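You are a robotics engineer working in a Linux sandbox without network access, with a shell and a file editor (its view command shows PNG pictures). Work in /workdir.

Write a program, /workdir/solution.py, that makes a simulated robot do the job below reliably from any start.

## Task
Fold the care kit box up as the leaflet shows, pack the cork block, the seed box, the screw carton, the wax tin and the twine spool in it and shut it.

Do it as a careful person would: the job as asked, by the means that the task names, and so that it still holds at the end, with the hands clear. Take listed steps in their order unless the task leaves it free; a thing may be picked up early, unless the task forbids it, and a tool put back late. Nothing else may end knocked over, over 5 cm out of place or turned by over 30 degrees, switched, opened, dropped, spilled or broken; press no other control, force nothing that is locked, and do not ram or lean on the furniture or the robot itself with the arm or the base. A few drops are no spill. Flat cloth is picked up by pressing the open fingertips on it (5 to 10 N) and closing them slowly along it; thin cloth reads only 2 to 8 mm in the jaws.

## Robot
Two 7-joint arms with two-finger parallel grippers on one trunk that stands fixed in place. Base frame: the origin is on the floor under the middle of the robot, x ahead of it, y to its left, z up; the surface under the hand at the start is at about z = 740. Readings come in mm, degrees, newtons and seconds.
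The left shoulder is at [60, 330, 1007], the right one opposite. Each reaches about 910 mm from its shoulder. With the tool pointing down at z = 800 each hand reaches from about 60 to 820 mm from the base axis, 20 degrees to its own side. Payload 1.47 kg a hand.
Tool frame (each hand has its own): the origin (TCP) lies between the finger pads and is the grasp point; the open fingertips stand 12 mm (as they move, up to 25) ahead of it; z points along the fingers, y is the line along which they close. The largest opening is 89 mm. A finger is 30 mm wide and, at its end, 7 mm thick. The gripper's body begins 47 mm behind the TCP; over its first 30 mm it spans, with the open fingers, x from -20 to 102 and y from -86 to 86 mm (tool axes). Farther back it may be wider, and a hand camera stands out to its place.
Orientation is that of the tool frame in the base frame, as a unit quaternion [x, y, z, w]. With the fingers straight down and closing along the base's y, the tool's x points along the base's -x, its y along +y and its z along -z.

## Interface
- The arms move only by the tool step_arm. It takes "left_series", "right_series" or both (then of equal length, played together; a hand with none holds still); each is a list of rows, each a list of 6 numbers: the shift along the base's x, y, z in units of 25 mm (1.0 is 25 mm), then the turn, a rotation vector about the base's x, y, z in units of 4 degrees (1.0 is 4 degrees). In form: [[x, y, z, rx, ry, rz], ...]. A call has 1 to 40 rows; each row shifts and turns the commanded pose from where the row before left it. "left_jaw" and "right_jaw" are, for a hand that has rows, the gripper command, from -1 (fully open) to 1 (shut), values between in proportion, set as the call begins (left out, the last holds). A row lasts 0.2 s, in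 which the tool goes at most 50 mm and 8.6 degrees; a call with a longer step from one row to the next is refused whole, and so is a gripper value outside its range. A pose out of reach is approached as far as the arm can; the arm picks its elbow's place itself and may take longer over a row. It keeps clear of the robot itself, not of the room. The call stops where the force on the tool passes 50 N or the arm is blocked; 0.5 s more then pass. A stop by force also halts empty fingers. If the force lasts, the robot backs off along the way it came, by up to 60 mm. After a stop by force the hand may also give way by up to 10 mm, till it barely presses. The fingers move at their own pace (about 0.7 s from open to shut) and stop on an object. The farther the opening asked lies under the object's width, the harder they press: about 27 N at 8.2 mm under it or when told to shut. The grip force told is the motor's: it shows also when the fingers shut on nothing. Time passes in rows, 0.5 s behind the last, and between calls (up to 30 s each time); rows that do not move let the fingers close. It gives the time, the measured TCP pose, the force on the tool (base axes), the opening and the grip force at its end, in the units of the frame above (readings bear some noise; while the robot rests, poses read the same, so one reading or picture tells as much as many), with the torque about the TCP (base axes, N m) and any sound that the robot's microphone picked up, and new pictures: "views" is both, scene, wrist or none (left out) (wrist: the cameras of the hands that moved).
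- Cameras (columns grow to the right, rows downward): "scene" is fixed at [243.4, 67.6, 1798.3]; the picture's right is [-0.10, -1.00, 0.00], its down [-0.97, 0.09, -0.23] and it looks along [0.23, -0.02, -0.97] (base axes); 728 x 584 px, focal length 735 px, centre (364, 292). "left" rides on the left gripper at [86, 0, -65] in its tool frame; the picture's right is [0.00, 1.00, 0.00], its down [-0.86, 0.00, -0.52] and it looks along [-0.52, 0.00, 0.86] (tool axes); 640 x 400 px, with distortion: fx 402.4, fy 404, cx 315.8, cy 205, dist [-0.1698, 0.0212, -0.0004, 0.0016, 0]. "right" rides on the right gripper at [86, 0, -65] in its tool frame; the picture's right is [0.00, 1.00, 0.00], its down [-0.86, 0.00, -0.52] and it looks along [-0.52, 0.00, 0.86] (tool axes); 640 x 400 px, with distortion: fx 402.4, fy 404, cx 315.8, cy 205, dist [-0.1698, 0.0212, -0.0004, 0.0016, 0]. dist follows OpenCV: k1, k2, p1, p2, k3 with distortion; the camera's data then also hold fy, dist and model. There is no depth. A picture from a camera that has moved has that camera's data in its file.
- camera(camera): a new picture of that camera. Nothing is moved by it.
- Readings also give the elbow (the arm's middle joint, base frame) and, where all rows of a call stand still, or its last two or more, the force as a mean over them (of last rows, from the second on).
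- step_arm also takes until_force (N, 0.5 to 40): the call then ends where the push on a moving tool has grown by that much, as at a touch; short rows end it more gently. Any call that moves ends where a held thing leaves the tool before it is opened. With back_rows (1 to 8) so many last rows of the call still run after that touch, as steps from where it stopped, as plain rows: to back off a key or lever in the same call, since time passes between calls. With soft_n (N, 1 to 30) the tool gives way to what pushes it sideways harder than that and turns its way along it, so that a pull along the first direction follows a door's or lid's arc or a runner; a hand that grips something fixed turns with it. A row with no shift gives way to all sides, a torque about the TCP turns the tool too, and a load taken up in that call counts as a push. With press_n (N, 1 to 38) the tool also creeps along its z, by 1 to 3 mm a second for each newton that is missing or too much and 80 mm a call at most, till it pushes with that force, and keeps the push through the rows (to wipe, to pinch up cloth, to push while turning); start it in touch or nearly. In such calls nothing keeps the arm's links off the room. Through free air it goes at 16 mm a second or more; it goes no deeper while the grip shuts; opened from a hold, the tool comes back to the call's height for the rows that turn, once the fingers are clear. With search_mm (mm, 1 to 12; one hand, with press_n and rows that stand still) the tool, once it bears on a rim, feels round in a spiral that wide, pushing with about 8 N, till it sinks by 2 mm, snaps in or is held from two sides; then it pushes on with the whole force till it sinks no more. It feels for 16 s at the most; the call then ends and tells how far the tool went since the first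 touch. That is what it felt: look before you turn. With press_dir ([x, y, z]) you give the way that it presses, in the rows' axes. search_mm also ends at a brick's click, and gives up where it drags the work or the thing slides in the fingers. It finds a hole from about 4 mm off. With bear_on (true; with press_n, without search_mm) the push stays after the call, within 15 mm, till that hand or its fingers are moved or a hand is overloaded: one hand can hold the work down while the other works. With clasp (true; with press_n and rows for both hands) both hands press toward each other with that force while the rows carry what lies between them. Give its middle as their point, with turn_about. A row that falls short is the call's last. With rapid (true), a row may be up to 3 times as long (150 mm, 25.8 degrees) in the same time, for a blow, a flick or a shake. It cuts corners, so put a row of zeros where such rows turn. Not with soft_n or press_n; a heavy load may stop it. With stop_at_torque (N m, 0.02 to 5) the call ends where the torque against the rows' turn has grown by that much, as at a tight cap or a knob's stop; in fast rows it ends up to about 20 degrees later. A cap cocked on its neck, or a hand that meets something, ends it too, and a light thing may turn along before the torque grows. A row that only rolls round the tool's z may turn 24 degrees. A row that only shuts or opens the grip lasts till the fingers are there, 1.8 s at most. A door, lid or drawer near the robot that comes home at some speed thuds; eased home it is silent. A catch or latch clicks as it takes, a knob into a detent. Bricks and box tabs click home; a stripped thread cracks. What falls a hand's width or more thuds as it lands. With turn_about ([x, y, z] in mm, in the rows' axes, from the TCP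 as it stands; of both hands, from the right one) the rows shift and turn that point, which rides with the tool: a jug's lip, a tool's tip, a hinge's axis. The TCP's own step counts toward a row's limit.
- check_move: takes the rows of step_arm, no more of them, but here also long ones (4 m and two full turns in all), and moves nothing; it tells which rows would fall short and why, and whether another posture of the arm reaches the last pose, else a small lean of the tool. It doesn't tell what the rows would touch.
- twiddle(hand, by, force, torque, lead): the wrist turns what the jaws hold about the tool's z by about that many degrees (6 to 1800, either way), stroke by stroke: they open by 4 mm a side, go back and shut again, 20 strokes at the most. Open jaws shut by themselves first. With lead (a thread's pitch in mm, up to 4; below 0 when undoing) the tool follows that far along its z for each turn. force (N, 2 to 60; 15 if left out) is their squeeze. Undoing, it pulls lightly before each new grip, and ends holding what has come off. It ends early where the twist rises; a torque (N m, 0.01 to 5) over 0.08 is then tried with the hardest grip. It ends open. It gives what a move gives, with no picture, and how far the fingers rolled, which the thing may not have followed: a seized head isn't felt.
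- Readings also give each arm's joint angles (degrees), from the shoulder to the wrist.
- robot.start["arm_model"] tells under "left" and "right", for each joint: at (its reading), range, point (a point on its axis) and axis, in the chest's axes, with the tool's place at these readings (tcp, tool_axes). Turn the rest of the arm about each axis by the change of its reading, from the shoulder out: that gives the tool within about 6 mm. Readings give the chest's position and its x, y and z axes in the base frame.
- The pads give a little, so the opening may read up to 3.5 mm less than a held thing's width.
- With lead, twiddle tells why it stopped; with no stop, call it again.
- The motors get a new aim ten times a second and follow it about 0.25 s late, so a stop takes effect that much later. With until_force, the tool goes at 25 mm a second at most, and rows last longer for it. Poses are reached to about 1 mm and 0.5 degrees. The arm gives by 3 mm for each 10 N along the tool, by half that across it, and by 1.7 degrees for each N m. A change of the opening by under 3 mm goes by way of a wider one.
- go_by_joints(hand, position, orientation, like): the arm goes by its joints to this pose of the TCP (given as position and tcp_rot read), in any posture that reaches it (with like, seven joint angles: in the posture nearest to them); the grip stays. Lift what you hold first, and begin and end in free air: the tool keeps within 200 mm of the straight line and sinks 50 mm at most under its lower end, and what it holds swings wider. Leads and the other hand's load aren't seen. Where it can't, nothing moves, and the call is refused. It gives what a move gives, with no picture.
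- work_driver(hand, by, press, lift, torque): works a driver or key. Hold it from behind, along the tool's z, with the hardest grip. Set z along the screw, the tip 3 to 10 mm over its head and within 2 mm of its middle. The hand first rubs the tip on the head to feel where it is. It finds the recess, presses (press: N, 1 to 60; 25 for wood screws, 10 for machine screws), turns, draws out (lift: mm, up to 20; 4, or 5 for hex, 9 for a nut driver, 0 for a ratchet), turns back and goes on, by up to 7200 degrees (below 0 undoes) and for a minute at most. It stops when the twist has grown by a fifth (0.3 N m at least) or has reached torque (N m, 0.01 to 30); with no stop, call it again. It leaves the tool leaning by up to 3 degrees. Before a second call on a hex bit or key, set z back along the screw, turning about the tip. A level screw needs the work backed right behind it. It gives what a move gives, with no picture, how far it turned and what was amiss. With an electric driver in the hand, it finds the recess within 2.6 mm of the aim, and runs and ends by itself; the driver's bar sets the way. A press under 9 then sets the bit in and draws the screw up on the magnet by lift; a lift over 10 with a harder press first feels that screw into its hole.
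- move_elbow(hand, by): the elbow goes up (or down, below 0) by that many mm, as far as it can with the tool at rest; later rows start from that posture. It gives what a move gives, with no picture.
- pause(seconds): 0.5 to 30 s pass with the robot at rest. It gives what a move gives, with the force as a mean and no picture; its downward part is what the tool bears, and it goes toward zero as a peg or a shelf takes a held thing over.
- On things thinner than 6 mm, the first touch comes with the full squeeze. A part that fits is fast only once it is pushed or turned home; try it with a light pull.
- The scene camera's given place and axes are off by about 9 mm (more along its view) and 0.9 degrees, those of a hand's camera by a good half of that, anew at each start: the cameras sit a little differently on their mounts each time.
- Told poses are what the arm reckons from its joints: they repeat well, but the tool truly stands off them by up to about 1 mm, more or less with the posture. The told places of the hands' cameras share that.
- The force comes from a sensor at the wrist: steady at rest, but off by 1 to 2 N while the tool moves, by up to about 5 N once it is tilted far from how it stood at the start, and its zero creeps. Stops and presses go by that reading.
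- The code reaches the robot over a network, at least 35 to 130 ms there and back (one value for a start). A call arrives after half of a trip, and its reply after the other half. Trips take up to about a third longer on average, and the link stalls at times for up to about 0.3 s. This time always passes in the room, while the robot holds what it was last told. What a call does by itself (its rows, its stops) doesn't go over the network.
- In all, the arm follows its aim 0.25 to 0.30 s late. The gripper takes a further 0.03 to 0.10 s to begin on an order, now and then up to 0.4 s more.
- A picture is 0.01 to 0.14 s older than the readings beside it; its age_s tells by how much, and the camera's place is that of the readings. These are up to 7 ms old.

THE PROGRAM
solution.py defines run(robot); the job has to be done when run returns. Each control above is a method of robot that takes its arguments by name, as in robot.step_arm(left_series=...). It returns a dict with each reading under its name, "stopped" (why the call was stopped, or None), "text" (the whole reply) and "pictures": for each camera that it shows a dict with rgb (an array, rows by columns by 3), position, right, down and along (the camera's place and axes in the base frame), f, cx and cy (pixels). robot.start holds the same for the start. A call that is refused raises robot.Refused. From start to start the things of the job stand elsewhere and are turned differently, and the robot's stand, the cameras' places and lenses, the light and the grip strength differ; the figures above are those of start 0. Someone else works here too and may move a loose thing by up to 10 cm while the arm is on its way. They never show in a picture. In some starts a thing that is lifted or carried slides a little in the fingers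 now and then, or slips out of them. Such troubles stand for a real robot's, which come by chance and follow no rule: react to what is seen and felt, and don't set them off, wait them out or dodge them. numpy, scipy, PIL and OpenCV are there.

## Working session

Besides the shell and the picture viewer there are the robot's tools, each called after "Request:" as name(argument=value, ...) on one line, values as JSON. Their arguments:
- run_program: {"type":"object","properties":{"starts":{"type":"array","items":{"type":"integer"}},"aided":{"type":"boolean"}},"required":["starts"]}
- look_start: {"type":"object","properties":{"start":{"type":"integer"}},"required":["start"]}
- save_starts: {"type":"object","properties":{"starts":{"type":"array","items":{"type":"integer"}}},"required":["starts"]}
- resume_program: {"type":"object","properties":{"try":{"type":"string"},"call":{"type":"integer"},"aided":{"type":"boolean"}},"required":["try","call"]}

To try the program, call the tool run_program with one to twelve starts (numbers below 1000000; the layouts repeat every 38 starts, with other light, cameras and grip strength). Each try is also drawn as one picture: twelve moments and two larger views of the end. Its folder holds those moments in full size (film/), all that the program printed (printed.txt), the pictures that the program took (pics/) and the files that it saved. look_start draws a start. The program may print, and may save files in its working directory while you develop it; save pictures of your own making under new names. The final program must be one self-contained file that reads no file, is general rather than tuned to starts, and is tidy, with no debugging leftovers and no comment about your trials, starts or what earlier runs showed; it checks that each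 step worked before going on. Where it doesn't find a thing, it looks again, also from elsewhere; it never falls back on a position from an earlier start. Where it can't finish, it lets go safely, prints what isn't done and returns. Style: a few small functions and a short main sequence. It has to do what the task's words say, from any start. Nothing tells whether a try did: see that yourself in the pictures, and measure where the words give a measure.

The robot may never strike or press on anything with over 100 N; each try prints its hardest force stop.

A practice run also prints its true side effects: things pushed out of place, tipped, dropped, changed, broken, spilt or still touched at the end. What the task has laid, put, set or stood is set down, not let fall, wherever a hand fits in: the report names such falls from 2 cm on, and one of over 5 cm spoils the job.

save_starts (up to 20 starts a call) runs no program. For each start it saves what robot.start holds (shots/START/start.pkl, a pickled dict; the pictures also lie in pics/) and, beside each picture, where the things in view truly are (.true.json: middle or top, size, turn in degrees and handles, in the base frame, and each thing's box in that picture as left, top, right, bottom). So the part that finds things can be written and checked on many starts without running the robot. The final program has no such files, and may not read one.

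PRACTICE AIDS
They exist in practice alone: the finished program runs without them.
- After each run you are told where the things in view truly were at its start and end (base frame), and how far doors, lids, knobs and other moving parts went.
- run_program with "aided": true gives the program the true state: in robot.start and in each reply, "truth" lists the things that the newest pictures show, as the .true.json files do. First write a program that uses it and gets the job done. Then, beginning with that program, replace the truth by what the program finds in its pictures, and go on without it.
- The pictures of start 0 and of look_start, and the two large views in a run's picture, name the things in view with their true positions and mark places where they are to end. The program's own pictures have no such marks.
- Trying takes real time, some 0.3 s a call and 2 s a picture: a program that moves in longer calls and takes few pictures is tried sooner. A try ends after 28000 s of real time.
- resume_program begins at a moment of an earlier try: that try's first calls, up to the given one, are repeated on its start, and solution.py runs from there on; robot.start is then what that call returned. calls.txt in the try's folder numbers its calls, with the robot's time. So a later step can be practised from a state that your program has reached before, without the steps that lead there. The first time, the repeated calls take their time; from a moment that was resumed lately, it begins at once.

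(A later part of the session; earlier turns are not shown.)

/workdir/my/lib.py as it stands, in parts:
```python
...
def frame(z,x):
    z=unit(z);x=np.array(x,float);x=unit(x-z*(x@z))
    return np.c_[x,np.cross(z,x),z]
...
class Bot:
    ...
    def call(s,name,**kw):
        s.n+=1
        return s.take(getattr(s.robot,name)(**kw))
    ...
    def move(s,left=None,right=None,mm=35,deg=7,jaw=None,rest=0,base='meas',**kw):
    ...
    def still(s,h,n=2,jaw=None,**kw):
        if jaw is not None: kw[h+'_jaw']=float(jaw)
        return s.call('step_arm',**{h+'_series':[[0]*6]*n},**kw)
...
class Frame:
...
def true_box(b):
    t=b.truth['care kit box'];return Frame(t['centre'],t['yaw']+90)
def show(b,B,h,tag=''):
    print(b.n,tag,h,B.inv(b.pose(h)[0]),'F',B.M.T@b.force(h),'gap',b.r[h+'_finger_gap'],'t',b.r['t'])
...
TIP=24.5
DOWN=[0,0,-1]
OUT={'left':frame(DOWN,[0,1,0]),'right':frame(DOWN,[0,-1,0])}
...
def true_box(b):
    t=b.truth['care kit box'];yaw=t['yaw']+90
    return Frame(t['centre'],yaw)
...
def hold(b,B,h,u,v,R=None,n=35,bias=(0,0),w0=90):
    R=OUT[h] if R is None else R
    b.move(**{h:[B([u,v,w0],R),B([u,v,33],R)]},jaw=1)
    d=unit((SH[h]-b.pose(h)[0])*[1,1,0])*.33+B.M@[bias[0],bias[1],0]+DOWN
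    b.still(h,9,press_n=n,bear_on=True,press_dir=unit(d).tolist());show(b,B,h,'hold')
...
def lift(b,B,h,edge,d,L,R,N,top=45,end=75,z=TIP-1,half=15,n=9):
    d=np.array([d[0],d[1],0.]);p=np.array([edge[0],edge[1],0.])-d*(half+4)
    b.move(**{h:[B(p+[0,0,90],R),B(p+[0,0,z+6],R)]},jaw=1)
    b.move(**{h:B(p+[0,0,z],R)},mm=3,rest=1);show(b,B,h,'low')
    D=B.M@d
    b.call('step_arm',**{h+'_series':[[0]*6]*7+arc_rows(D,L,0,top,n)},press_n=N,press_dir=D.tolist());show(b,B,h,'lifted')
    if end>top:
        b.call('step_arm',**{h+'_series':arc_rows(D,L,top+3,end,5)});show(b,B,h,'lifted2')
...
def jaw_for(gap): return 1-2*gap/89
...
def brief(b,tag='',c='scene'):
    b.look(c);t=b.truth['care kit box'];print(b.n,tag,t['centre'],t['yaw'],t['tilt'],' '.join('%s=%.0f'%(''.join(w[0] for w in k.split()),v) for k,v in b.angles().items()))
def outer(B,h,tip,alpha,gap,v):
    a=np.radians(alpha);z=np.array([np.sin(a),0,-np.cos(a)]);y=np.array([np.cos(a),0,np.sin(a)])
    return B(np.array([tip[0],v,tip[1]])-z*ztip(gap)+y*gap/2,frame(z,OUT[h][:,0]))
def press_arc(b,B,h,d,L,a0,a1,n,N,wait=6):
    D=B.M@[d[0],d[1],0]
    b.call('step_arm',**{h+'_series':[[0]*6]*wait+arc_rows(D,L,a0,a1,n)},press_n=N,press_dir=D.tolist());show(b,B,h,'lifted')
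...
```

Request:
resume_program(try="runs/020_start4", call=72, aided=true)

```text
start 4: the program ran to its end; ended at 194 s after 42 calls; force stops 0; side effects: kit is still touched; kit front is still touched; picture: runs/024_start4/film.png
truly, at the start (base frame, mm): care kit box middle [501.0, -241.0, 741.0], turned -85.0 degrees; cork block middle [542.0, 221.0, 763.0], turned -90.0 degrees; care kit box inside top [503.0, -241.0, 743.0], turned -85.0 degrees; seed box middle [634.0, 265.0, 762.0], turned -89.0 degrees; screw carton middle [628.0, 170.0, 765.0], turned -98.0 degrees; wax tin middle [454.0, 273.0, 763.0], turned -93.0 degrees; twine spool middle [450.0, 178.0, 767.0], turned -93.0 degrees; goods board middle [540.0, 222.0, 746.0], turned -93.0 degrees; care kit box left front ear middle [392.0, -128.0, 741.0], turned to -0.0 degrees (shut 90.0, open 0.0); care kit box front wall middle [406.0, -250.0, 741.0], turned to -0.0 degrees (shut 90.0, open 0.0); care kit box left side middle [490.0, -118.0, 741.0], turned to 0.0 degrees (shut 90.0, open 0.0); care kit box wall top middle [381.0, -252.0, 741.0], turned to -0.0 degrees (shut 90.0, open 0.0); care kit box inner wall middle [357.0, -254.0, 741.0], turned to -0.0 degrees (shut 90.0, open 0.0); care kit box left back ear middle [584.0, -109.0, 741.0], turned to 0.0 degrees (shut 90.0, open 0.0); care kit box back wall middle [597.0, -232.0, 741.0], turned to -0.0 degrees (shut 90.0, open 0.0); care kit box right front ear middle [415.0, -372.0, 741.0], turned to -0.0 degrees (shut 90.0, open 0.0)
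truly, at the end (base frame, mm): care kit box middle [473.0, -184.0, 741.0], turned -77.0 degrees; cork block middle [542.0, 221.0, 763.0], turned -90.0 degrees; care kit box inside top [474.0, -184.0, 743.0], turned -77.0 degrees; seed box middle [634.0, 265.0, 762.0], turned -89.0 degrees; screw carton middle [628.0, 170.0, 765.0], turned -98.0 degrees; wax tin middle [454.0, 273.0, 763.0], turned -93.0 degrees; care kit box right front ear middle [420.0, -275.0, 765.0], turned to 88.9 degrees (shut 90.0, open 0.0); care kit box inner wall middle [423.0, -196.0, 785.0], turned to 36.9 degrees (shut 90.0, open 0.0); care kit box front wall middle [398.0, -201.0, 763.0], turned to 85.1 degrees (shut 90.0, open 0.0); care kit box right side middle [496.0, -285.0, 763.0], turned to 85.3 degrees (shut 90.0, open 0.0); care kit box wall top middle [400.0, -201.0, 786.0], turned to 66.2 degrees (shut 90.0, open 0.0); care kit box left side middle [450.0, -84.0, 763.0], turned to 86.1 degrees (shut 90.0, open 0.0); care kit box left front ear middle [386.0, -126.0, 765.0], turned to 89.0 degrees (shut 90.0, open 0.0); care kit box right back ear middle [562.0, -245.0, 765.0], turned to 82.8 degrees (shut 90.0, open 0.0); care kit box left back ear middle [527.0, -91.0, 764.0], turned to 83.2 degrees (shut 90.0, open 0.0); care kit box back wall middle [566.0, -163.0, 742.0], turned to 0.1 degrees (shut 90.0, open 0.0)
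truly, parts that move: care kit box left front ear turns from 90 (shut) to 0 (open) degrees: -0 at the start, -0 to 97.1 on the way, 89 at the end; care kit box front wall turns from 90 (shut) to 0 (open) degrees: -0 at the start, -0 to 89.1 on the way, 85.1 at the end; care kit box left side turns from 90 (shut) to 0 (open) degrees: 0 at the start, 0 to 90.8 on the way, 86.1 at the end; care kit box wall top turns from 90 (shut) to 0 (open) degrees: -0 at the start, -0 to 98.4 on the way, 66.2 at the end; care kit box inner wall turns from 90 (shut) to 0 (open) degrees: -0 at the start, -0 to 67.2 on the way, 36.9 at the end; care kit box left back ear turns from 90 (shut) to 0 (open) degrees: 0 at the start, 0 to 83.4 on the way, 83.2 at the end; care kit box back wall turns from 90 (shut) to 0 (open) degrees: -0 at the start, -0 to 0.3 on the way, 0.1 at the end; care kit box right front ear turns from 90 (shut) to 0 (open) degrees: -0 at the start, -0 to 97.1 on the way, 88.9 at the end
gap 0.0 t 155.5
5  [479.0, -193.0, 741.0] -85.0 0 rfe=84 ls=82 lbe=83 fw=9 wt=71 iw=2 lfe=83 rs=82 rbe=83
9  [479.0, -193.0, 741.0] -85.0 0 rfe=84 ls=82 lbe=83 fw=9 wt=72 iw=2 lfe=83 rs=82 rbe=83
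10 lifted right [-72.5 -54.7  44.1] F [-7.3 -1.2  1.4] gap 64.7 t 162.4
11  [479.0, -193.0, 741.0] -85.0 0 rfe=84 ls=82 lbe=83 fw=44 wt=69 iw=2 lfe=83 rs=82 rbe=83
12  right [-43.  -52.9  47. ] F [-4.9  0.2  3.4] gap 64.4 t 164.3
13  [480.0, -193.0, 741.0] -85.0 0 rfe=97 ls=82 lbe=83 fw=89 wt=60 iw=1 lfe=97 rs=82 rbe=83
14  right [-43.7 -54.1  31.3] F [-2.7 -0.2  2.3] gap 64.1 t 165.6
15  [480.0, -193.0, 741.0] -84.0 0 rfe=95 ls=82 lbe=83 fw=88 wt=60 iw=1 lfe=95 rs=82 rbe=83
16  right [-45.5 -54.2  24. ] F [-1.9  0.9  5.5] gap 64.4 t 166.7
17  [480.0, -193.0, 741.0] -84.0 0 rfe=91 ls=82 lbe=83 fw=85 wt=63 iw=2 lfe=91 rs=82 rbe=83
18  right [-43.7 -54.1  19.9] F [-2.8  0.2 17.2] gap 67.3 t 168.7
19  [480.0, -193.0, 741.0] -84.0 0 rfe=92 ls=83 lbe=83 fw=85 wt=67 iw=3 lfe=92 rs=83 rbe=83
21  [480.0, -193.0, 741.0] -84.0 0 rfe=93 ls=83 lbe=83 fw=86 wt=67 iw=3 lfe=93 rs=83 rbe=83
23  left [-62.7  77.   64.9] F [1.5 0.  3.8] gap 38.3 t 175.8
24  [480.0, -193.0, 741.0] -84.0 0 rfe=92 ls=90 lbe=83 fw=86 wt=96 iw=7 lfe=91 rs=90 rbe=83
25  left [-62.   76.6  50.8] F [2.  1.7 7. ] gap 38.9 t 177.5
26  [480.0, -193.0, 741.0] -84.0 0 rfe=91 ls=91 lbe=83 fw=87 wt=95 iw=35 lfe=91 rs=91 rbe=83
27  left [-61.4  76.9  37.8] F [ 3.4 -0.4  6.4] gap 40.0 t 179.0
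28  [480.0, -193.0, 741.0] -84.0 0 rfe=90 ls=90 lbe=83 fw=88 wt=98 iw=53 lfe=90 rs=91 rbe=83
29  left [-60.8  76.9  30.5] F [ 6.3 -0.4  8.7] gap 40.9 t 180.3
30  [480.0, -193.0, 741.0] -84.0 0 rfe=90 ls=90 lbe=83 fw=88 wt=98 iw=59 lfe=90 rs=91 rbe=83
31  left [-60.5  76.8  32.3] F [ 7.   2.1 13. ] gap 36.0 t 182.3
32  [479.0, -193.0, 741.0] -84.0 0 rfe=90 ls=90 lbe=83 fw=88 wt=98 iw=60 lfe=90 rs=91 rbe=83
33  left [-64.   75.7  32. ] F [ 8.1  3.1 17.9] gap 25.2 t 184.4
34  [479.0, -193.0, 741.0] -84.0 0 rfe=90 ls=90 lbe=83 fw=88 wt=97 iw=60 lfe=90 rs=91 rbe=83
35  left [-66.   76.   31.8] F [13.3 -2.1 14.2] gap 24.1 t 185.9
36  [478.0, -193.0, 741.0] -84.0 0 rfe=90 ls=90 lbe=83 fw=88 wt=94 iw=64 lfe=90 rs=91 rbe=83
37  left [-68.8  76.4  31.9] F [16.  -3.5 15.6] gap 23.5 t 187.4
38  [477.0, -192.0, 741.0] -83.0 0 rfe=90 ls=90 lbe=83 fw=88 wt=93 iw=67 lfe=90 rs=91 rbe=83
38  right [-45.5 -52.7  20. ] F [-1.5  0.3 20.4] gap 66.4 t 187.4
42  [473.0, -184.0, 741.0] -77.0 0 rfe=89 ls=86 lbe=83 fw=85 wt=66 iw=37 lfe=89 rs=85 rbe=83
```

```bash
cd /workdir; cat > my/e1.py <<'EOF'
def run(robot):
    b=Bot(robot);brief(b);B=true_box(b);R=OUT['right'];L=OUT['left'];F=frame(DOWN,[1,0,0])
    g=46;O=lambda u,w,v=77:outer(B,'left',(u,w),0,g,v)
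    b.move(left=[O(-82,100,100),O(-82,75)],jaw=jaw_for(g))
    b.move(left=[O(-82,30),O(-82,10)],mm=6);show(b,B,'left');brief(b,'','left')
    b.move(left=O(-82,3),mm=3,rest=1);show(b,B,'left');brief(b,'','left')
    b.move(left=O(-89,3.3),mm=3,rest=1);show(b,B,'left');brief(b,'','left')
    g=26;b.move(left=O(-78,3.5),jaw=jaw_for(g),rest=3);show(b,B,'left');brief(b,'','left')
    g=20;b.move(left=O(-77,4),jaw=1,rest=3);show(b,B,'left');brief(b,'','left')
    if b.r['left_finger_gap']>14:
        for a in (4,8,12):
            b.move(left=outer(B,'left',(-77,4),a,20,77),rest=3);show(b,B,'left');brief(b,'','left')
    show(b,B,'right')
EOF
cat my/lib.py my/e1.py > solution.py; sed -n 91,95p runs/024_start4/calls.txt
```

```text
91 168.8 s camera
92 170.8 s step_arm
93 170.9 s camera
94 173.3 s step_arm
95 175.8 s step_arm
```

Request:
resume_program(try="runs/024_start4", call=93, aided=true)

```text
start 4: the program ran to its end; ended at 188 s after 18 calls; force stops 0; side effects: kit is still touched; kit front is still touched; kit inner is still touched; picture: runs/025_start4/film.png
truly, at the start (base frame, mm): care kit box middle [501.0, -241.0, 741.0], turned -85.0 degrees; cork block middle [542.0, 221.0, 763.0], turned -90.0 degrees; care kit box inside top [503.0, -241.0, 743.0], turned -85.0 degrees; seed box middle [634.0, 265.0, 762.0], turned -89.0 degrees; screw carton middle [628.0, 170.0, 765.0], turned -98.0 degrees; wax tin middle [454.0, 273.0, 763.0], turned -93.0 degrees; twine spool middle [450.0, 178.0, 767.0], turned -93.0 degrees; goods board middle [540.0, 222.0, 746.0], turned -93.0 degrees; care kit box left front ear middle [392.0, -128.0, 741.0], turned to -0.0 degrees (shut 90.0, open 0.0); care kit box front wall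 middle [406.0, -250.0, 741.0], turned to -0.0 degrees (shut 90.0, open 0.0); care kit box left side middle [490.0, -118.0, 741.0], turned to 0.0 degrees (shut 90.0, open 0.0); care kit box wall top middle [381.0, -252.0, 741.0], turned to -0.0 degrees (shut 90.0, open 0.0); care kit box inner wall middle [357.0, -254.0, 741.0], turned to -0.0 degrees (shut 90.0, open 0.0); care kit box left back ear middle [584.0, -109.0, 741.0], turned to 0.0 degrees (shut 90.0, open 0.0); care kit box back wall middle [597.0, -232.0, 741.0], turned to -0.0 degrees (shut 90.0, open 0.0); care kit box right front ear middle [415.0, -372.0, 741.0], turned to -0.0 degrees (shut 90.0, open 0.0)
truly, at the end (base frame, mm): care kit box middle [479.0, -193.0, 743.0], turned -84.0 degrees; cork block middle [542.0, 221.0, 763.0], turned -90.0 degrees; care kit box inside top [481.0, -193.0, 745.0], turned -84.0 degrees; seed box middle [634.0, 265.0, 762.0], turned -89.0 degrees; screw carton middle [628.0, 170.0, 765.0], turned -98.0 degrees; wax tin middle [454.0, 273.0, 763.0], turned -93.0 degrees; twine spool middle [450.0, 178.0, 767.0], turned -93.0 degrees; care kit box left front ear middle [400.0, -127.0, 763.0], turned to 89.5 degrees (shut 90.0, open 0.0); care kit box right front ear middle [416.0, -275.0, 763.0], turned to 89.5 degrees (shut 90.0, open 0.0); care kit box inner wall middle [413.0, -200.0, 766.0], turned to 101.9 degrees (shut 90.0, open 0.0); care kit box front wall middle [404.0, -201.0, 763.0], turned to 89.1 degrees (shut 90.0, open 0.0); care kit box right side middle [489.0, -294.0, 765.0], turned to 89.3 degrees (shut 90.0, open 0.0); care kit box wall top middle [407.0, -201.0, 786.0], turned to 71.3 degrees (shut 90.0, open 0.0); care kit box left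 side middle [467.0, -92.0, 765.0], turned to 89.3 degrees (shut 90.0, open 0.0); care kit box right back ear middle [560.0, -262.0, 767.0], turned to 82.8 degrees (shut 90.0, open 0.0); care kit box left back ear middle [543.0, -108.0, 767.0], turned to 83.3 degrees (shut 90.0, open 0.0)
truly, parts that move: care kit box left front ear turns from 90 (shut) to 0 (open) degrees: -0 at the start, -0 to 97.1 on the way, 89.5 at the end; care kit box front wall turns from 90 (shut) to 0 (open) degrees: -0 at the start, -0 to 89.1 on the way, 89.1 at the end; care kit box left side turns from 90 (shut) to 0 (open) degrees: 0 at the start, 0 to 90.3 on the way, 89.3 at the end; care kit box wall top turns from 90 (shut) to 0 (open) degrees: -0 at the start, -0 to 96.9 on the way, 71.3 at the end; care kit box inner wall turns from 90 (shut) to 0 (open) degrees: -0 at the start, -0 to 101.9 on the way, 101.9 at the end; care kit box left back ear turns from 90 (shut) to 0 (open) degrees: 0 at the start, 0 to 83.4 on the way, 83.3 at the end; care kit box back wall turns from 90 (shut) to 0 (open) degrees: -0 at the start, -0.8 to 0.3 on the way, -0.8 at the end; care kit box right front ear turns from 90 (shut) to 0 (open) degrees: -0 at the start, -0 to 97.1 on the way, 89.5 at the end
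1  [480.0, -193.0, 741.0] -84.0 0 rfe=93 fw=86 lbe=83 iw=3 wt=67 rs=83 ls=83 lfe=93 rbe=83
3  left [-58.   77.4  34. ] F [ 1.3 -0.2  4.1] gap 47.6 t 175.7
4  [480.0, -193.0, 741.0] -84.0 0 rfe=90 fw=88 lbe=83 iw=50 wt=92 rs=90 ls=90 lfe=90 rbe=83
5  left [-58.6  77.6  26.2] F [1.  1.9 5.5] gap 46.7 t 177.2
6  [480.0, -193.0, 741.0] -84.0 0 rfe=89 fw=88 lbe=83 iw=37 wt=97 rs=90 ls=90 lfe=89 rbe=83
7  left [-60.9  77.8  26.3] F [8.1 1.  3.9] gap 48.1 t 178.8
8  [479.0, -193.0, 741.0] -84.0 0 rfe=89 fw=88 lbe=83 iw=38 wt=97 rs=90 ls=90 lfe=89 rbe=83
9  left [-65.5  77.7  28. ] F [8.6 2.6 4.8] gap 31.3 t 180.4
10  [477.0, -192.0, 741.0] -82.0 0 rfe=90 fw=88 lbe=83 iw=56 wt=97 rs=90 ls=90 lfe=90 rbe=83
11  left [-67.7  77.7  27.8] F [5.7 3.2 5.4] gap 26.4 t 182.4
12  [477.0, -192.0, 741.0] -82.0 0 rfe=90 fw=89 lbe=83 iw=65 wt=94 rs=90 ls=90 lfe=90 rbe=83
13  left [-71.2  77.6  28.5] F [2.8 4.7 4. ] gap 20.9 t 183.9
14  [477.0, -192.0, 741.0] -83.0 0 rfe=90 fw=88 lbe=83 iw=85 wt=81 rs=89 ls=89 lfe=90 rbe=83
15  left [-73.6  77.2  28.5] F [-0.5  5.2  4.1] gap 15.7 t 186.0
16  [478.0, -193.0, 741.0] -83.0 0 rfe=90 fw=89 lbe=83 iw=100 wt=72 rs=89 ls=89 lfe=90 rbe=83
17  left [-73.8  77.1  28.5] F [-0.4  4.9  1.8] gap 15.1 t 187.5
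18  [479.0, -193.0, 743.0] -84.0 1 rfe=90 fw=89 lbe=83 iw=102 wt=71 rs=89 ls=89 lfe=90 rbe=83 bw=-1
18  right [-44.7 -53.8  20.1] F [-1.5 -0.8 21.4] gap 67.3 t 187.5
```

```bash
cd /workdir; cat > my/e1.py <<'EOF'
def run(robot):
    b=Bot(robot);brief(b);B=true_box(b);R=OUT['right'];L=OUT['left'];F=frame(DOWN,[1,0,0])
    for a in (6,0):
        b.move(left=outer(B,'left',(-75.4,4),a,10,77),rest=3);show(b,B,'left');brief(b,'','left');print(b.r['text'][-300:])
    b.still('left',4,jaw=jaw_for(30));show(b,B,'left');brief(b)
    b.move(left=B([-70,77,100],L));V=frame([0,-.6,-.8],[0,1,0]);b.move(left=B([-50,150,100],V));brief(b,'','left')
    b.move(right=[outer(B,'right',(-84,5),0,64,-54),outer(B,'right',(-84,70),0,64,-54)]);brief(b,'','left')
    b.move(right=B([-50,-200,150],R),left=B([-50,200,150],L));brief(b)
EOF
cat my/lib.py my/e1.py > solution.py; tail -4 runs/025_start4/calls.txt
```

```text
108 186.0 s step_arm
109 186.1 s camera
110 187.5 s step_arm
111 187.6 s camera
```

Request:
resume_program(try="runs/025_start4", call=109, aided=true)

```text
start 4: the program ran to its end; ended at 200 s after 15 calls; force stops 0; side effects: none; picture: runs/026_start4/film.png
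truly, at the start (base frame, mm): care kit box middle [501.0, -241.0, 741.0], turned -85.0 degrees; cork block middle [542.0, 221.0, 763.0], turned -90.0 degrees; care kit box inside top [503.0, -241.0, 743.0], turned -85.0 degrees; seed box middle [634.0, 265.0, 762.0], turned -89.0 degrees; screw carton middle [628.0, 170.0, 765.0], turned -98.0 degrees; wax tin middle [454.0, 273.0, 763.0], turned -93.0 degrees; twine spool middle [450.0, 178.0, 767.0], turned -93.0 degrees; goods board middle [540.0, 222.0, 746.0], turned -93.0 degrees; care kit box left front ear middle [392.0, -128.0, 741.0], turned to -0.0 degrees (shut 90.0, open 0.0); care kit box front wall middle [406.0, -250.0, 741.0], turned to -0.0 degrees (shut 90.0, open 0.0); care kit box left side middle [490.0, -118.0, 741.0], turned to 0.0 degrees (shut 90.0, open 0.0); care kit box wall top middle [381.0, -252.0, 741.0], turned to -0.0 degrees (shut 90.0, open 0.0); care kit box inner wall middle [357.0, -254.0, 741.0], turned to -0.0 degrees (shut 90.0, open 0.0); care kit box left back ear middle [584.0, -109.0, 741.0], turned to 0.0 degrees (shut 90.0, open 0.0); care kit box back wall middle [597.0, -232.0, 741.0], turned to -0.0 degrees (shut 90.0, open 0.0); care kit box right front ear middle [415.0, -372.0, 741.0], turned to -0.0 degrees (shut 90.0, open 0.0)
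truly, at the end (base frame, mm): care kit box middle [476.0, -193.0, 741.0], turned -83.0 degrees; cork block middle [542.0, 221.0, 763.0], turned -90.0 degrees; care kit box inside top [477.0, -193.0, 743.0], turned -83.0 degrees; seed box middle [634.0, 265.0, 762.0], turned -89.0 degrees; screw carton middle [628.0, 170.0, 765.0], turned -98.0 degrees; care kit box left side middle [463.0, -92.0, 763.0], turned to 88.6 degrees (shut 90.0, open 0.0); care kit box right side middle [488.0, -295.0, 763.0], turned to 88.6 degrees (shut 90.0, open 0.0); care kit box left front ear middle [396.0, -128.0, 764.0], turned to 89.5 degrees (shut 90.0, open 0.0); purple t-shirt middle [515.0, -526.0, 766.0], its own corners (two of the hem, then the upper outer ends) [[427.0, -479.0, 742.0], [543.0, -597.0, 742.0], [562.0, -575.0, 756.0], [493.0, -452.0, 741.0]], the middle of its top edge [622.0, -591.0, 748.0], 20% lying open; care kit box left back ear middle [539.0, -107.0, 763.0], turned to 83.3 degrees (shut 90.0, open 0.0); care kit box right back ear middle [559.0, -261.0, 763.0], turned to 82.8 degrees (shut 90.0, open 0.0); care kit box wall top middle [405.0, -202.0, 785.0], turned to 80.8 degrees (shut 90.0, open 0.0); care kit box inner wall middle [409.0, -202.0, 765.0], turned to 98.1 degrees (shut 90.0, open 0.0); care kit box front wall middle [402.0, -203.0, 763.0], turned to 89.4 degrees (shut 90.0, open 0.0); care kit box back wall middle [571.0, -181.0, 741.0], turned to 0.0 degrees (shut 90.0, open 0.0); care kit box left lid wing middle [649.0, -57.0, 742.0], turned to 0.1 degrees (shut 90.0, open 0.0)
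truly, parts that move: care kit box left front ear turns from 90 (shut) to 0 (open) degrees: -0 at the start, -0 to 93.2 on the way, 89.5 at the end; care kit box front wall turns from 90 (shut) to 0 (open) degrees: -0 at the start, -0 to 90 on the way, 89.4 at the end; care kit box left side turns from 90 (shut) to 0 (open) degrees: 0 at the start, 0 to 90.3 on the way, 88.6 at the end; care kit box wall top turns from 90 (shut) to 0 (open) degrees: -0 at the start, -0 to 96.9 on the way, 80.8 at the end; care kit box inner wall turns from 90 (shut) to 0 (open) degrees: -0 at the start, -0 to 108.6 on the way, 98.1 at the end; care kit box left back ear turns from 90 (shut) to 0 (open) degrees: 0 at the start, 0 to 83.4 on the way, 83.3 at the end; care kit box back wall turns from 90 (shut) to 0 (open) degrees: -0 at the start, -0 to 0.1 on the way, 0 at the end; care kit box right front ear turns from 90 (shut) to 0 (open) degrees: -0 at the start, -0 to 93.2 on the way, 89.5 at the end
1  [478.0, -193.0, 741.0] -83.0 0 lfe=90 rfe=90 iw=100 fw=89 rs=89 wt=72 ls=89 rbe=83 lbe=83
2  left [-70.4  78.1  28.7] F [3.1 6.7 2.3] gap 14.5 t 187.6
3  [478.0, -193.0, 741.0] -83.0 0 lfe=90 rfe=90 iw=101 fw=89 rs=89 wt=72 ls=89 rbe=83 lbe=83

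right_grip_force: 7.6
right_joint angles: [27.9, 10.0, -15.3, 146.3, 6.5, 23.7, 92.0]
right_elbow: [156.0, -295.0, 1287.0]
left joints allow a turn about the tool's z of: [360.0, -60.0]
chest position: [-0.4, 0.1, 1007.1]
chest axes: [[1.0, 0.0, 0.0003], [0.0, 1.0, -0.0003], [-0.0003, 0.0003, 1.0]]
4  left [-70.6  77.1  29.2] F [2.2 7.3 3.6] gap 9.3 t 189.7
5  [478.0, -193.0, 741.0] -83.0 0 lfe=90 rfe=90 iw=109 fw=90 rs=88 wt=72 ls=88 rbe=83 lbe=83

right_grip_force: 7.8
right_joint angles: [27.9, 10.0, -15.3, 146.3, 6.5, 23.8, 92.0]
right_elbow: [156.0, -295.0, 1287.0]
left joints allow a turn about the tool's z of: [360.0, -60.0]
chest position: [-0.4, 0.1, 1007.1]
chest axes: [[1.0, 0.0, 0.0004], [0.0, 1.0, -0.0003], [-0.0004, 0.0003, 1.0]]
   ! heard: click, click
6  left [-70.9  77.2  29.3] F [ 0.3 -0.1  0. ] gap 30.4 t 191.8
7  [478.0, -193.0, 741.0] -83.0 0 lfe=90 rfe=90 iw=98 fw=89 rs=89 wt=81 ls=89 rbe=83 lbe=83
10  [478.0, -193.0, 741.0] -83.0 0 lfe=90 rfe=90 iw=98 fw=89 rs=89 wt=81 ls=89 rbe=83 lbe=83
   ! stopped in row 3 (right hand): the held thing left the tool; the commanded pose is now the measured one
13  [476.0, -193.0, 741.0] -83.0 0 lfe=90 rfe=90 iw=98 fw=89 rs=89 wt=81 ls=89 rbe=83 lbe=83
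15  [476.0, -193.0, 741.0] -83.0 0 lfe=90 rfe=90 iw=98 fw=89 rs=89 wt=81 ls=89 rbe=83 lbe=83
```

```bash
cd /workdir
cat >> my/lib.py <<'EOF'
def fold(b,B,h,hinge,out,L,R,N,top,wait=25):
    o=np.array([out[0],out[1],0.]);c=np.array([hinge[0],hinge[1],0.])
    lift(b,B,h,c+o*L,-o,L,R,N);brief(b,'lifted',h)
    def P(th,r,dw=0):
        a=np.radians(th)
        return B(c+o*(r*np.cos(a)+1.35*np.sin(a)+15)+[0,0,TIP+1.35+r*np.sin(a)-1.35*np.cos(a)+dw],R)
    W=lambda d,w:B(c+o*(d+15)+[0,0,TIP+w],R)
    b.move(**{h:[W(L*.8,L+4),W(L+4,L-8),W(L+4,4)]},mm=20)
    b.move(**{h:[P(25,L,-14),P(40,L,-14),P(60,L,-14)]+[P(a,L*.75,-1) for a in np.linspace(90,top,5)]},mm=9,rest=wait);show(b,B,h,'over');brief(b,'',h)
    b.move(**{h:[P(a,L*.75,2) for a in np.linspace(top,95,4)[1:]]+[P(60,L,-8),W(L*.6,70)]},mm=20);brief(b,'rest',h)
EOF
cat > my/e1.py <<'EOF'
def run(robot):
    b=Bot(robot);brief(b);B=true_box(b);R=OUT['right'];L=OUT['left'];F=frame(DOWN,[1,0,0])
    b.move(right=[B([-70,0,110],R),B([-70,0,45],R)],jaw=jaw_for(35));b.still('right',4,jaw=1);show(b,B,'right')
    B2=Frame((410,-180),0);b.move(right=B2([-70,0,45],R),mm=12,deg=3,rest=1);b.still('right',4,jaw=jaw_for(35))
    b.move(right=[B2([-70,0,100],R),B2([100,-150,110],R)]);brief(b);B=true_box(b)
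    b.move(left=B([150,60,110],L),right=B([198,-150,100],R),jaw=1)
    hold(b,B,'left',160,30,bias=(0,-.15))
    fold(b,B,'right',(198,-96.3),(0,-1),35.2,R,15,140)
    b.move(left=B([160,30,90],L));b.move(left=B([198,160,90],L),right=B([170,-30,90],R));brief(b);B=true_box(b)
    hold(b,B,'right',170,-30,bias=(0,.15))
    fold(b,B,'left',(198,96.3),(0,1),35.2,L,15,140)
    b.move(right=B([170,-30,90],R));b.move(right=[B([250,-60,100],R),B([310,-30,90],F)],left=B([150,60,90],L));brief(b);B=true_box(b)
    hold(b,B,'left',150,50,bias=(.15,0))
    fold(b,B,'right',(256,-30),(1,0),35,F,20,176)
    b.move(left=B([150,50,110],L));brief(b)
    print({k:(v.get('pivot'),v.get('centre')) for k,v in b.truth.items() if 'lid' in k or 'back wall' in k})
EOF
cat my/lib.py my/e1.py > solution.py; tail -1 runs/026_start4/calls.txt
```

```text
124 200.0 s camera
```

Request:
resume_program(try="runs/026_start4", call=124, aided=true)

```text
start 4: the program ran to its end; ended at 304 s after 53 calls; force stops 0; side effects: none; picture: runs/027_start4/film.png
truly, at the start (base frame, mm): care kit box middle [501.0, -241.0, 741.0], turned -85.0 degrees; cork block middle [542.0, 221.0, 763.0], turned -90.0 degrees; care kit box inside top [503.0, -241.0, 743.0], turned -85.0 degrees; seed box middle [634.0, 265.0, 762.0], turned -89.0 degrees; screw carton middle [628.0, 170.0, 765.0], turned -98.0 degrees; wax tin middle [454.0, 273.0, 763.0], turned -93.0 degrees; twine spool middle [450.0, 178.0, 767.0], turned -93.0 degrees; goods board middle [540.0, 222.0, 746.0], turned -93.0 degrees; care kit box left front ear middle [392.0, -128.0, 741.0], turned to -0.0 degrees (shut 90.0, open 0.0); care kit box front wall middle [406.0, -250.0, 741.0], turned to -0.0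 degrees (shut 90.0, open 0.0); care kit box left side middle [490.0, -118.0, 741.0], turned to 0.0 degrees (shut 90.0, open 0.0); care kit box wall top middle [381.0, -252.0, 741.0], turned to -0.0 degrees (shut 90.0, open 0.0); care kit box inner wall middle [357.0, -254.0, 741.0], turned to -0.0 degrees (shut 90.0, open 0.0); care kit box left back ear middle [584.0, -109.0, 741.0], turned to 0.0 degrees (shut 90.0, open 0.0); care kit box back wall middle [597.0, -232.0, 741.0], turned to -0.0 degrees (shut 90.0, open 0.0); care kit box right front ear middle [415.0, -372.0, 741.0], turned to -0.0 degrees (shut 90.0, open 0.0)
truly, at the end (base frame, mm): care kit box middle [407.0, -172.0, 742.0], turned -92.0 degrees; cork block middle [542.0, 221.0, 763.0], turned -90.0 degrees; care kit box inside top [409.0, -172.0, 743.0], turned -92.0 degrees; seed box middle [634.0, 265.0, 762.0], turned -89.0 degrees; screw carton middle [628.0, 170.0, 765.0], turned -98.0 degrees; care kit box left lid wing middle [600.0, -80.0, 757.0], turned to 79.9 degrees (shut 90.0, open 0.0); care kit box lid flap middle [660.0, -182.0, 759.0], turned to 97.3 degrees (shut 90.0, open 0.0); care kit box left back ear middle [484.0, -97.0, 764.0], turned to 83.2 degrees (shut 90.0, open 0.0); care kit box lid middle [594.0, -179.0, 742.0], turned to 0.1 degrees (shut 90.0, open 0.0); care kit box back wall middle [503.0, -176.0, 742.0], turned to -0.2 degrees (shut 90.0, open 0.0); care kit box right lid wing middle [592.0, -279.0, 757.0], turned to 79.4 degrees (shut 90.0, open 0.0); care kit box left side middle [412.0, -70.0, 763.0], turned to 88.6 degrees (shut 90.0, open 0.0); care kit box right back ear middle [478.0, -253.0, 764.0], turned to 82.7 degrees (shut 90.0, open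 0.0); care kit box right side middle [403.0, -274.0, 763.0], turned to 88.6 degrees (shut 90.0, open 0.0); care kit box wall top middle [336.0, -169.0, 785.0], turned to 81.7 degrees (shut 90.0, open 0.0); care kit box inner wall middle [340.0, -169.0, 764.0], turned to 97.3 degrees (shut 90.0, open 0.0)
truly, parts that move: care kit box left front ear turns from 90 (shut) to 0 (open) degrees: -0 at the start, -0 to 89.6 on the way, 89.5 at the end; care kit box front wall turns from 90 (shut) to 0 (open) degrees: -0 at the start, -0 to 90 on the way, 89.4 at the end; care kit box left side turns from 90 (shut) to 0 (open) degrees: 0 at the start, 0 to 89.3 on the way, 88.6 at the end; care kit box wall top turns from 90 (shut) to 0 (open) degrees: -0 at the start, -0 to 81.7 on the way, 81.7 at the end; care kit box inner wall turns from 90 (shut) to 0 (open) degrees: -0 at the start, -0 to 108.6 on the way, 97.3 at the end; care kit box left back ear turns from 90 (shut) to 0 (open) degrees: 0 at the start, 0 to 83.3 on the way, 83.2 at the end; care kit box back wall turns from 90 (shut) to 0 (open) degrees: -0 at the start, -0.3 to -0 on the way, -0.2 at the end; care kit box right front ear turns from 90 (shut) to 0 (open) degrees: -0 at the start, -0 to 89.6 on the way, 89.5 at the end
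gap 0.0 t 226.3
14 lifted2 right [ 198.2 -113.6   56.4] F [ 0.6 -3.4  1.9] gap 0.0 t 228.0
15 lifted [411.0, -179.0, 742.0] -90.0 0 ls=89 rs=89 lfe=90 rfe=90 lbe=83 rbe=83 wt=82 iw=97 fw=89 llw=0 rlw=90
17 over right [198.4 -93.7  44.4] F [-0.  -4.   1.7] gap 0.0 t 237.7
18  [411.0, -179.0, 742.0] -90.0 0 ls=89 rs=89 lfe=90 rfe=90 lbe=83 rbe=83 wt=82 iw=97 fw=89 llw=0 rlw=138
20 rest [411.0, -179.0, 742.0] -90.0 0 ls=89 rs=89 lfe=90 rfe=90 lbe=83 rbe=83 wt=82 iw=97 fw=89 llw=0 rlw=80
23  [410.0, -179.0, 742.0] -90.0 0 ls=89 rs=89 lfe=90 rfe=90 lbe=83 rbe=83 wt=82 iw=97 fw=89 llw=0 rlw=80
25 hold right [167.7 -28.2  26.4] F [-6.  -4.1 26.4] gap 0.0 t 249.4
27 low left [197.6 151.1  24.7] F [-0.4  1.2  2.8] gap 0.0 t 252.1
28 lifted left [200.6 138.8  47.4] F [-2.4 14.2  5.1] gap 0.0 t 255.9
29 lifted2 left [199.4 116.7  55.4] F [1.1 3.7 1.8] gap 0.0 t 257.5
30 lifted [411.0, -178.0, 742.0] -90.0 0 ls=89 rs=89 lfe=90 rfe=90 lbe=83 rbe=83 wt=82 iw=97 fw=89 llw=85 rlw=80
32 over left [198.6  94.4  43.8] F [-0.2  3.9  1.6] gap 0.0 t 268.0
33  [411.0, -178.0, 742.0] -90.0 0 ls=89 rs=89 lfe=90 rfe=90 lbe=83 rbe=83 wt=82 iw=97 fw=89 llw=138 rlw=79
35 rest [411.0, -178.0, 742.0] -90.0 0 ls=89 rs=89 lfe=90 rfe=90 lbe=83 rbe=83 wt=82 iw=97 fw=89 llw=80 rlw=79
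38  [411.0, -178.0, 742.0] -90.0 0 ls=89 rs=89 lfe=90 rfe=90 lbe=83 rbe=83 wt=82 iw=97 fw=89 llw=80 rlw=79
40 hold left [149.6  50.8  27.1] F [-6.9  3.8 24.3] gap 0.0 t 279.2
42 low right [309.9 -30.2  24.2] F [ 0.6 -0.1  1. ] gap 0.0 t 282.4
43 lifted right [280.7 -34.   56.4] F [ 8.6 -3.5  6.4] gap 0.0 t 286.3
44 lifted2 right [259.8 -30.2  56.5] F [0.1 0.5 0.1] gap 0.0 t 287.9
45 lifted [408.0, -174.0, 742.0] -92.0 0 ls=89 rs=89 lfe=90 rfe=90 lbe=83 rbe=83 wt=82 iw=97 fw=89 llw=80 rlw=79 lf=32
48 over right [245.5 -29.7  31.5] F [-0.  -0.4  5.2] gap 0.0 t 299.2
49  [408.0, -174.0, 742.0] -92.0 0 ls=89 rs=89 lfe=90 rfe=90 lbe=83 rbe=83 wt=82 iw=97 fw=89 llw=80 rlw=79 lf=166
51 rest [408.0, -174.0, 742.0] -92.0 0 ls=89 rs=89 lfe=90 rfe=90 lbe=83 rbe=83 wt=82 iw=97 fw=89 llw=80 rlw=79 lf=97
53  [407.0, -172.0, 742.0] -92.0 0 ls=89 rs=89 lfe=90 rfe=90 lbe=83 rbe=83 wt=82 iw=97 fw=89 llw=80 rlw=79 lf=97
{'back wall': ([482.0, -175.0, 742.0], [503.0, -176.0, 742.0]), 'lid': ([524.0, -177.0, 741.0], [594.0, -179.0, 742.0]), 'left lid wing': ([598.0, -82.0, 742.0], [600.0, -80.0, 757.0]), 'right lid wing': ([590.0, -276.0, 742.0], [592.0, -279.0, 757.0]), 'lid flap': ([662.0, -182.0, 742.0], [660.0, -182.0, 759.0])}
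```

```bash
cd /workdir
sed -i "s/for k,v in b.angles().items()))/for k,v in b.angles().items() if not(SKIP and any(w in k for w in SKIP))))/" my/lib.py; echo "SKIP=()" >> my/lib.py
cat > my/e1.py <<'EOF'
SKIP=('side','front','top','inner')
def run(robot):
    b=Bot(robot);brief(b);B=true_box(b);R=OUT['right'];L=OUT['left'];F=frame(DOWN,[1,0,0])
    b.move(left=[B([-69,65,110],L),B([-69,65,45],L)],jaw=jaw_for(35));b.still('left',4,jaw=1);show(b,B,'left')
    P=lambda u,w:B([u+15,-20,w+TIP],F)
    b.move(right=[P(265,70),P(262,6),P(262,0)],mm=20)
    press_arc(b,B,'right',(-1,0),180,0,35,14,5);brief(b)
    for u,w in ((190,112),(150,135),(110,150),(70,152),(30,145)):
        b.move(right=P(u,w),mm=12);show(b,B,'right');brief(b)
    b.call('pause',seconds=4)
    b.move(right=[P(110,152),P(200,130)],mm=25);brief(b)
    b.still('left',4,jaw=jaw_for(35));b.move(left=[B([-69,65,110],L),B([-69,220,130],L)]);brief(b)
EOF
cat my/lib.py my/e1.py > solution.py; tail -1 runs/027_start4/calls.txt
```

```text
177 303.5 s camera
```

Request:
resume_program(try="runs/027_start4", call=177, aided=true)

```text
start 4: the program ran to its end; ended at 334 s after 22 calls; force stops 0; side effects: none; picture: runs/028_start4/film.png
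truly, at the start (base frame, mm): care kit box middle [501.0, -241.0, 741.0], turned -85.0 degrees; cork block middle [542.0, 221.0, 763.0], turned -90.0 degrees; care kit box inside top [503.0, -241.0, 743.0], turned -85.0 degrees; seed box middle [634.0, 265.0, 762.0], turned -89.0 degrees; screw carton middle [628.0, 170.0, 765.0], turned -98.0 degrees; wax tin middle [454.0, 273.0, 763.0], turned -93.0 degrees; twine spool middle [450.0, 178.0, 767.0], turned -93.0 degrees; goods board middle [540.0, 222.0, 746.0], turned -93.0 degrees; care kit box left front ear middle [392.0, -128.0, 741.0], turned to -0.0 degrees (shut 90.0, open 0.0); care kit box front wall middle [406.0, -250.0, 741.0], turned to -0.0 degrees (shut 90.0, open 0.0); care kit box left side middle [490.0, -118.0, 741.0], turned to 0.0 degrees (shut 90.0, open 0.0); care kit box wall top middle [381.0, -252.0, 741.0], turned to -0.0 degrees (shut 90.0, open 0.0); care kit box inner wall middle [357.0, -254.0, 741.0], turned to -0.0 degrees (shut 90.0, open 0.0); care kit box left back ear middle [584.0, -109.0, 741.0], turned to 0.0 degrees (shut 90.0, open 0.0); care kit box back wall middle [597.0, -232.0, 741.0], turned to -0.0 degrees (shut 90.0, open 0.0); care kit box right front ear middle [415.0, -372.0, 741.0], turned to -0.0 degrees (shut 90.0, open 0.0)
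truly, at the end (base frame, mm): care kit box middle [409.0, -171.0, 741.0], turned -92.0 degrees; cork block middle [542.0, 221.0, 763.0], turned -90.0 degrees; care kit box inside top [411.0, -171.0, 743.0], turned -92.0 degrees; seed box middle [634.0, 265.0, 762.0], turned -89.0 degrees; screw carton middle [628.0, 170.0, 765.0], turned -98.0 degrees; wax tin middle [454.0, 273.0, 763.0], turned -93.0 degrees; twine spool middle [450.0, 178.0, 767.0], turned -93.0 degrees; care kit box lid flap middle [662.0, -179.0, 759.0], turned to 97.1 degrees (shut 90.0, open 0.0); care kit box lid middle [595.0, -177.0, 742.0], turned to -0.5 degrees (shut 90.0, open 0.0); care kit box right lid wing middle [595.0, -277.0, 758.0], turned to 79.4 degrees (shut 90.0, open 0.0); care kit box left side middle [412.0, -69.0, 763.0], turned to 88.8 degrees (shut 90.0, open 0.0); care kit box left front ear middle [340.0, -94.0, 764.0], turned to 89.5 degrees (shut 90.0, open 0.0); care kit box left lid wing middle [601.0, -78.0, 758.0], turned to 79.8 degrees (shut 90.0, open 0.0); care kit box back wall middle [505.0, -174.0, 742.0], turned to 0.5 degrees (shut 90.0, open 0.0); care kit box right back ear middle [480.0, -251.0, 763.0], turned to 82.6 degrees (shut 90.0, open 0.0); care kit box left back ear middle [485.0, -96.0, 763.0], turned to 83.1 degrees (shut 90.0, open 0.0)
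truly, parts that move: care kit box left front ear turns from 90 (shut) to 0 (open) degrees: -0 at the start, -0 to 89.5 on the way, 89.5 at the end; care kit box front wall turns from 90 (shut) to 0 (open) degrees: -0 at the start, -0 to 89.5 on the way, 89.4 at the end; care kit box left side turns from 90 (shut) to 0 (open) degrees: 0 at the start, 0 to 88.8 on the way, 88.8 at the end; care kit box wall top turns from 90 (shut) to 0 (open) degrees: -0 at the start, -0 to 82.5 on the way, 82.5 at the end; care kit box inner wall turns from 90 (shut) to 0 (open) degrees: -0 at the start, -0 to 99.2 on the way, 96.5 at the end; care kit box left back ear turns from 90 (shut) to 0 (open) degrees: 0 at the start, 0 to 83.3 on the way, 83.1 at the end; care kit box back wall turns from 90 (shut) to 0 (open) degrees: -0 at the start, -0.3 to 0.5 on the way, 0.5 at the end; care kit box right front ear turns from 90 (shut) to 0 (open) degrees: -0 at the start, -0 to -0 on the way, -0 at the end
1  [407.0, -172.0, 742.0] -92.0 0 llw=80 lf=97 lbe=83 rlw=79 rbe=83
3  left [-69.   64.6  44.7] F [ 0.1 -0.3  0. ] gap 9.6 t 308.0
5 lifted right [244.1 -19.3 128.1] F [0.3 0.  0.2] gap 0.0 t 315.2
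6  [409.0, -171.0, 742.0] -92.0 0 llw=80 lf=97 lbe=83 rlw=79 rbe=83
7  right [204.6 -20.2 135.5] F [0.4 0.1 0.6] gap 0.0 t 316.7
8  [409.0, -171.0, 742.0] -92.0 0 llw=80 lf=97 lbe=83 rlw=79 rbe=83
9  right [165.5 -20.1 159.8] F [0.4 0.2 0.2] gap 0.0 t 318.2
10  [409.0, -171.0, 742.0] -92.0 0 llw=80 lf=97 lbe=83 rlw=79 rbe=83
11  right [125.  -20.4 174.8] F [0.7 0.3 0. ] gap 0.0 t 319.8
12  [409.0, -171.0, 742.0] -92.0 0 llw=80 lf=97 lbe=83 rlw=79 rbe=83
13  right [ 84.8 -20.1 176.4] F [0.1 0.  0.4] gap 0.0 t 321.3
14  [409.0, -171.0, 742.0] -92.0 0 llw=80 lf=97 lbe=83 rlw=79 rbe=83
15  right [ 44.8 -19.5 169.7] F [0.4 0.1 0.3] gap 0.0 t 322.8
16  [409.0, -171.0, 742.0] -92.0 0 llw=80 lf=97 lbe=83 l=-0 bw=0 rlw=79 rbe=83
19  [409.0, -171.0, 742.0] -92.0 0 llw=80 lf=97 lbe=83 l=-0 bw=0 rlw=79 rbe=83
22  [409.0, -171.0, 741.0] -92.0 0 llw=80 lf=97 lbe=83 l=-0 bw=0 rlw=79 rbe=83
```

```bash
cd /workdir; cat > my/e1.py <<'EOF'
SKIP=('side','front','top','inner')
def run(robot):
    b=Bot(robot);brief(b);B=true_box(b);R=OUT['right'];L=OUT['left'];F=frame(DOWN,[1,0,0])
    b.move(left=[B([-69,65,110],L),B([-69,65,45],L)],jaw=jaw_for(35));b.still('left',4,jaw=1);show(b,B,'left')
    P=lambda u,w:B([u+15,-20,w+TIP],F)
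    D=(B.M@[-1,0,0]).tolist()
    for N in (3,5,8,12):
        b.move(right=P(290,70));b.still('right',6,press_n=N,press_dir=D);show(b,B,'right',N)
    for N in (5,10):
        b.move(right=P(290,70));b.call('step_arm',right_series=[[0,0,.2,0,0,0]]*10,press_n=N,press_dir=D);show(b,B,'right',N)
    print(b.r['text'][:300])
    b.move(right=[P(265,70),P(262,6),P(262,0)],mm=20);show(b,B,'right')
    for k in range(3):
        b.still('right',4,press_n=5,press_dir=D);show(b,B,'right')
    b.call('step_arm',right_series=[[0,0,.2,0,0,0]]*3,press_n=5,press_dir=D);show(b,B,'right');brief(b)
    b.call('step_arm',right_series=[[0,0,.2,0,0,0]]*3,press_n=5,press_dir=D);show(b,B,'right');brief(b)
EOF
cat my/lib.py my/e1.py > solution.py
```

```text
(no output)
```

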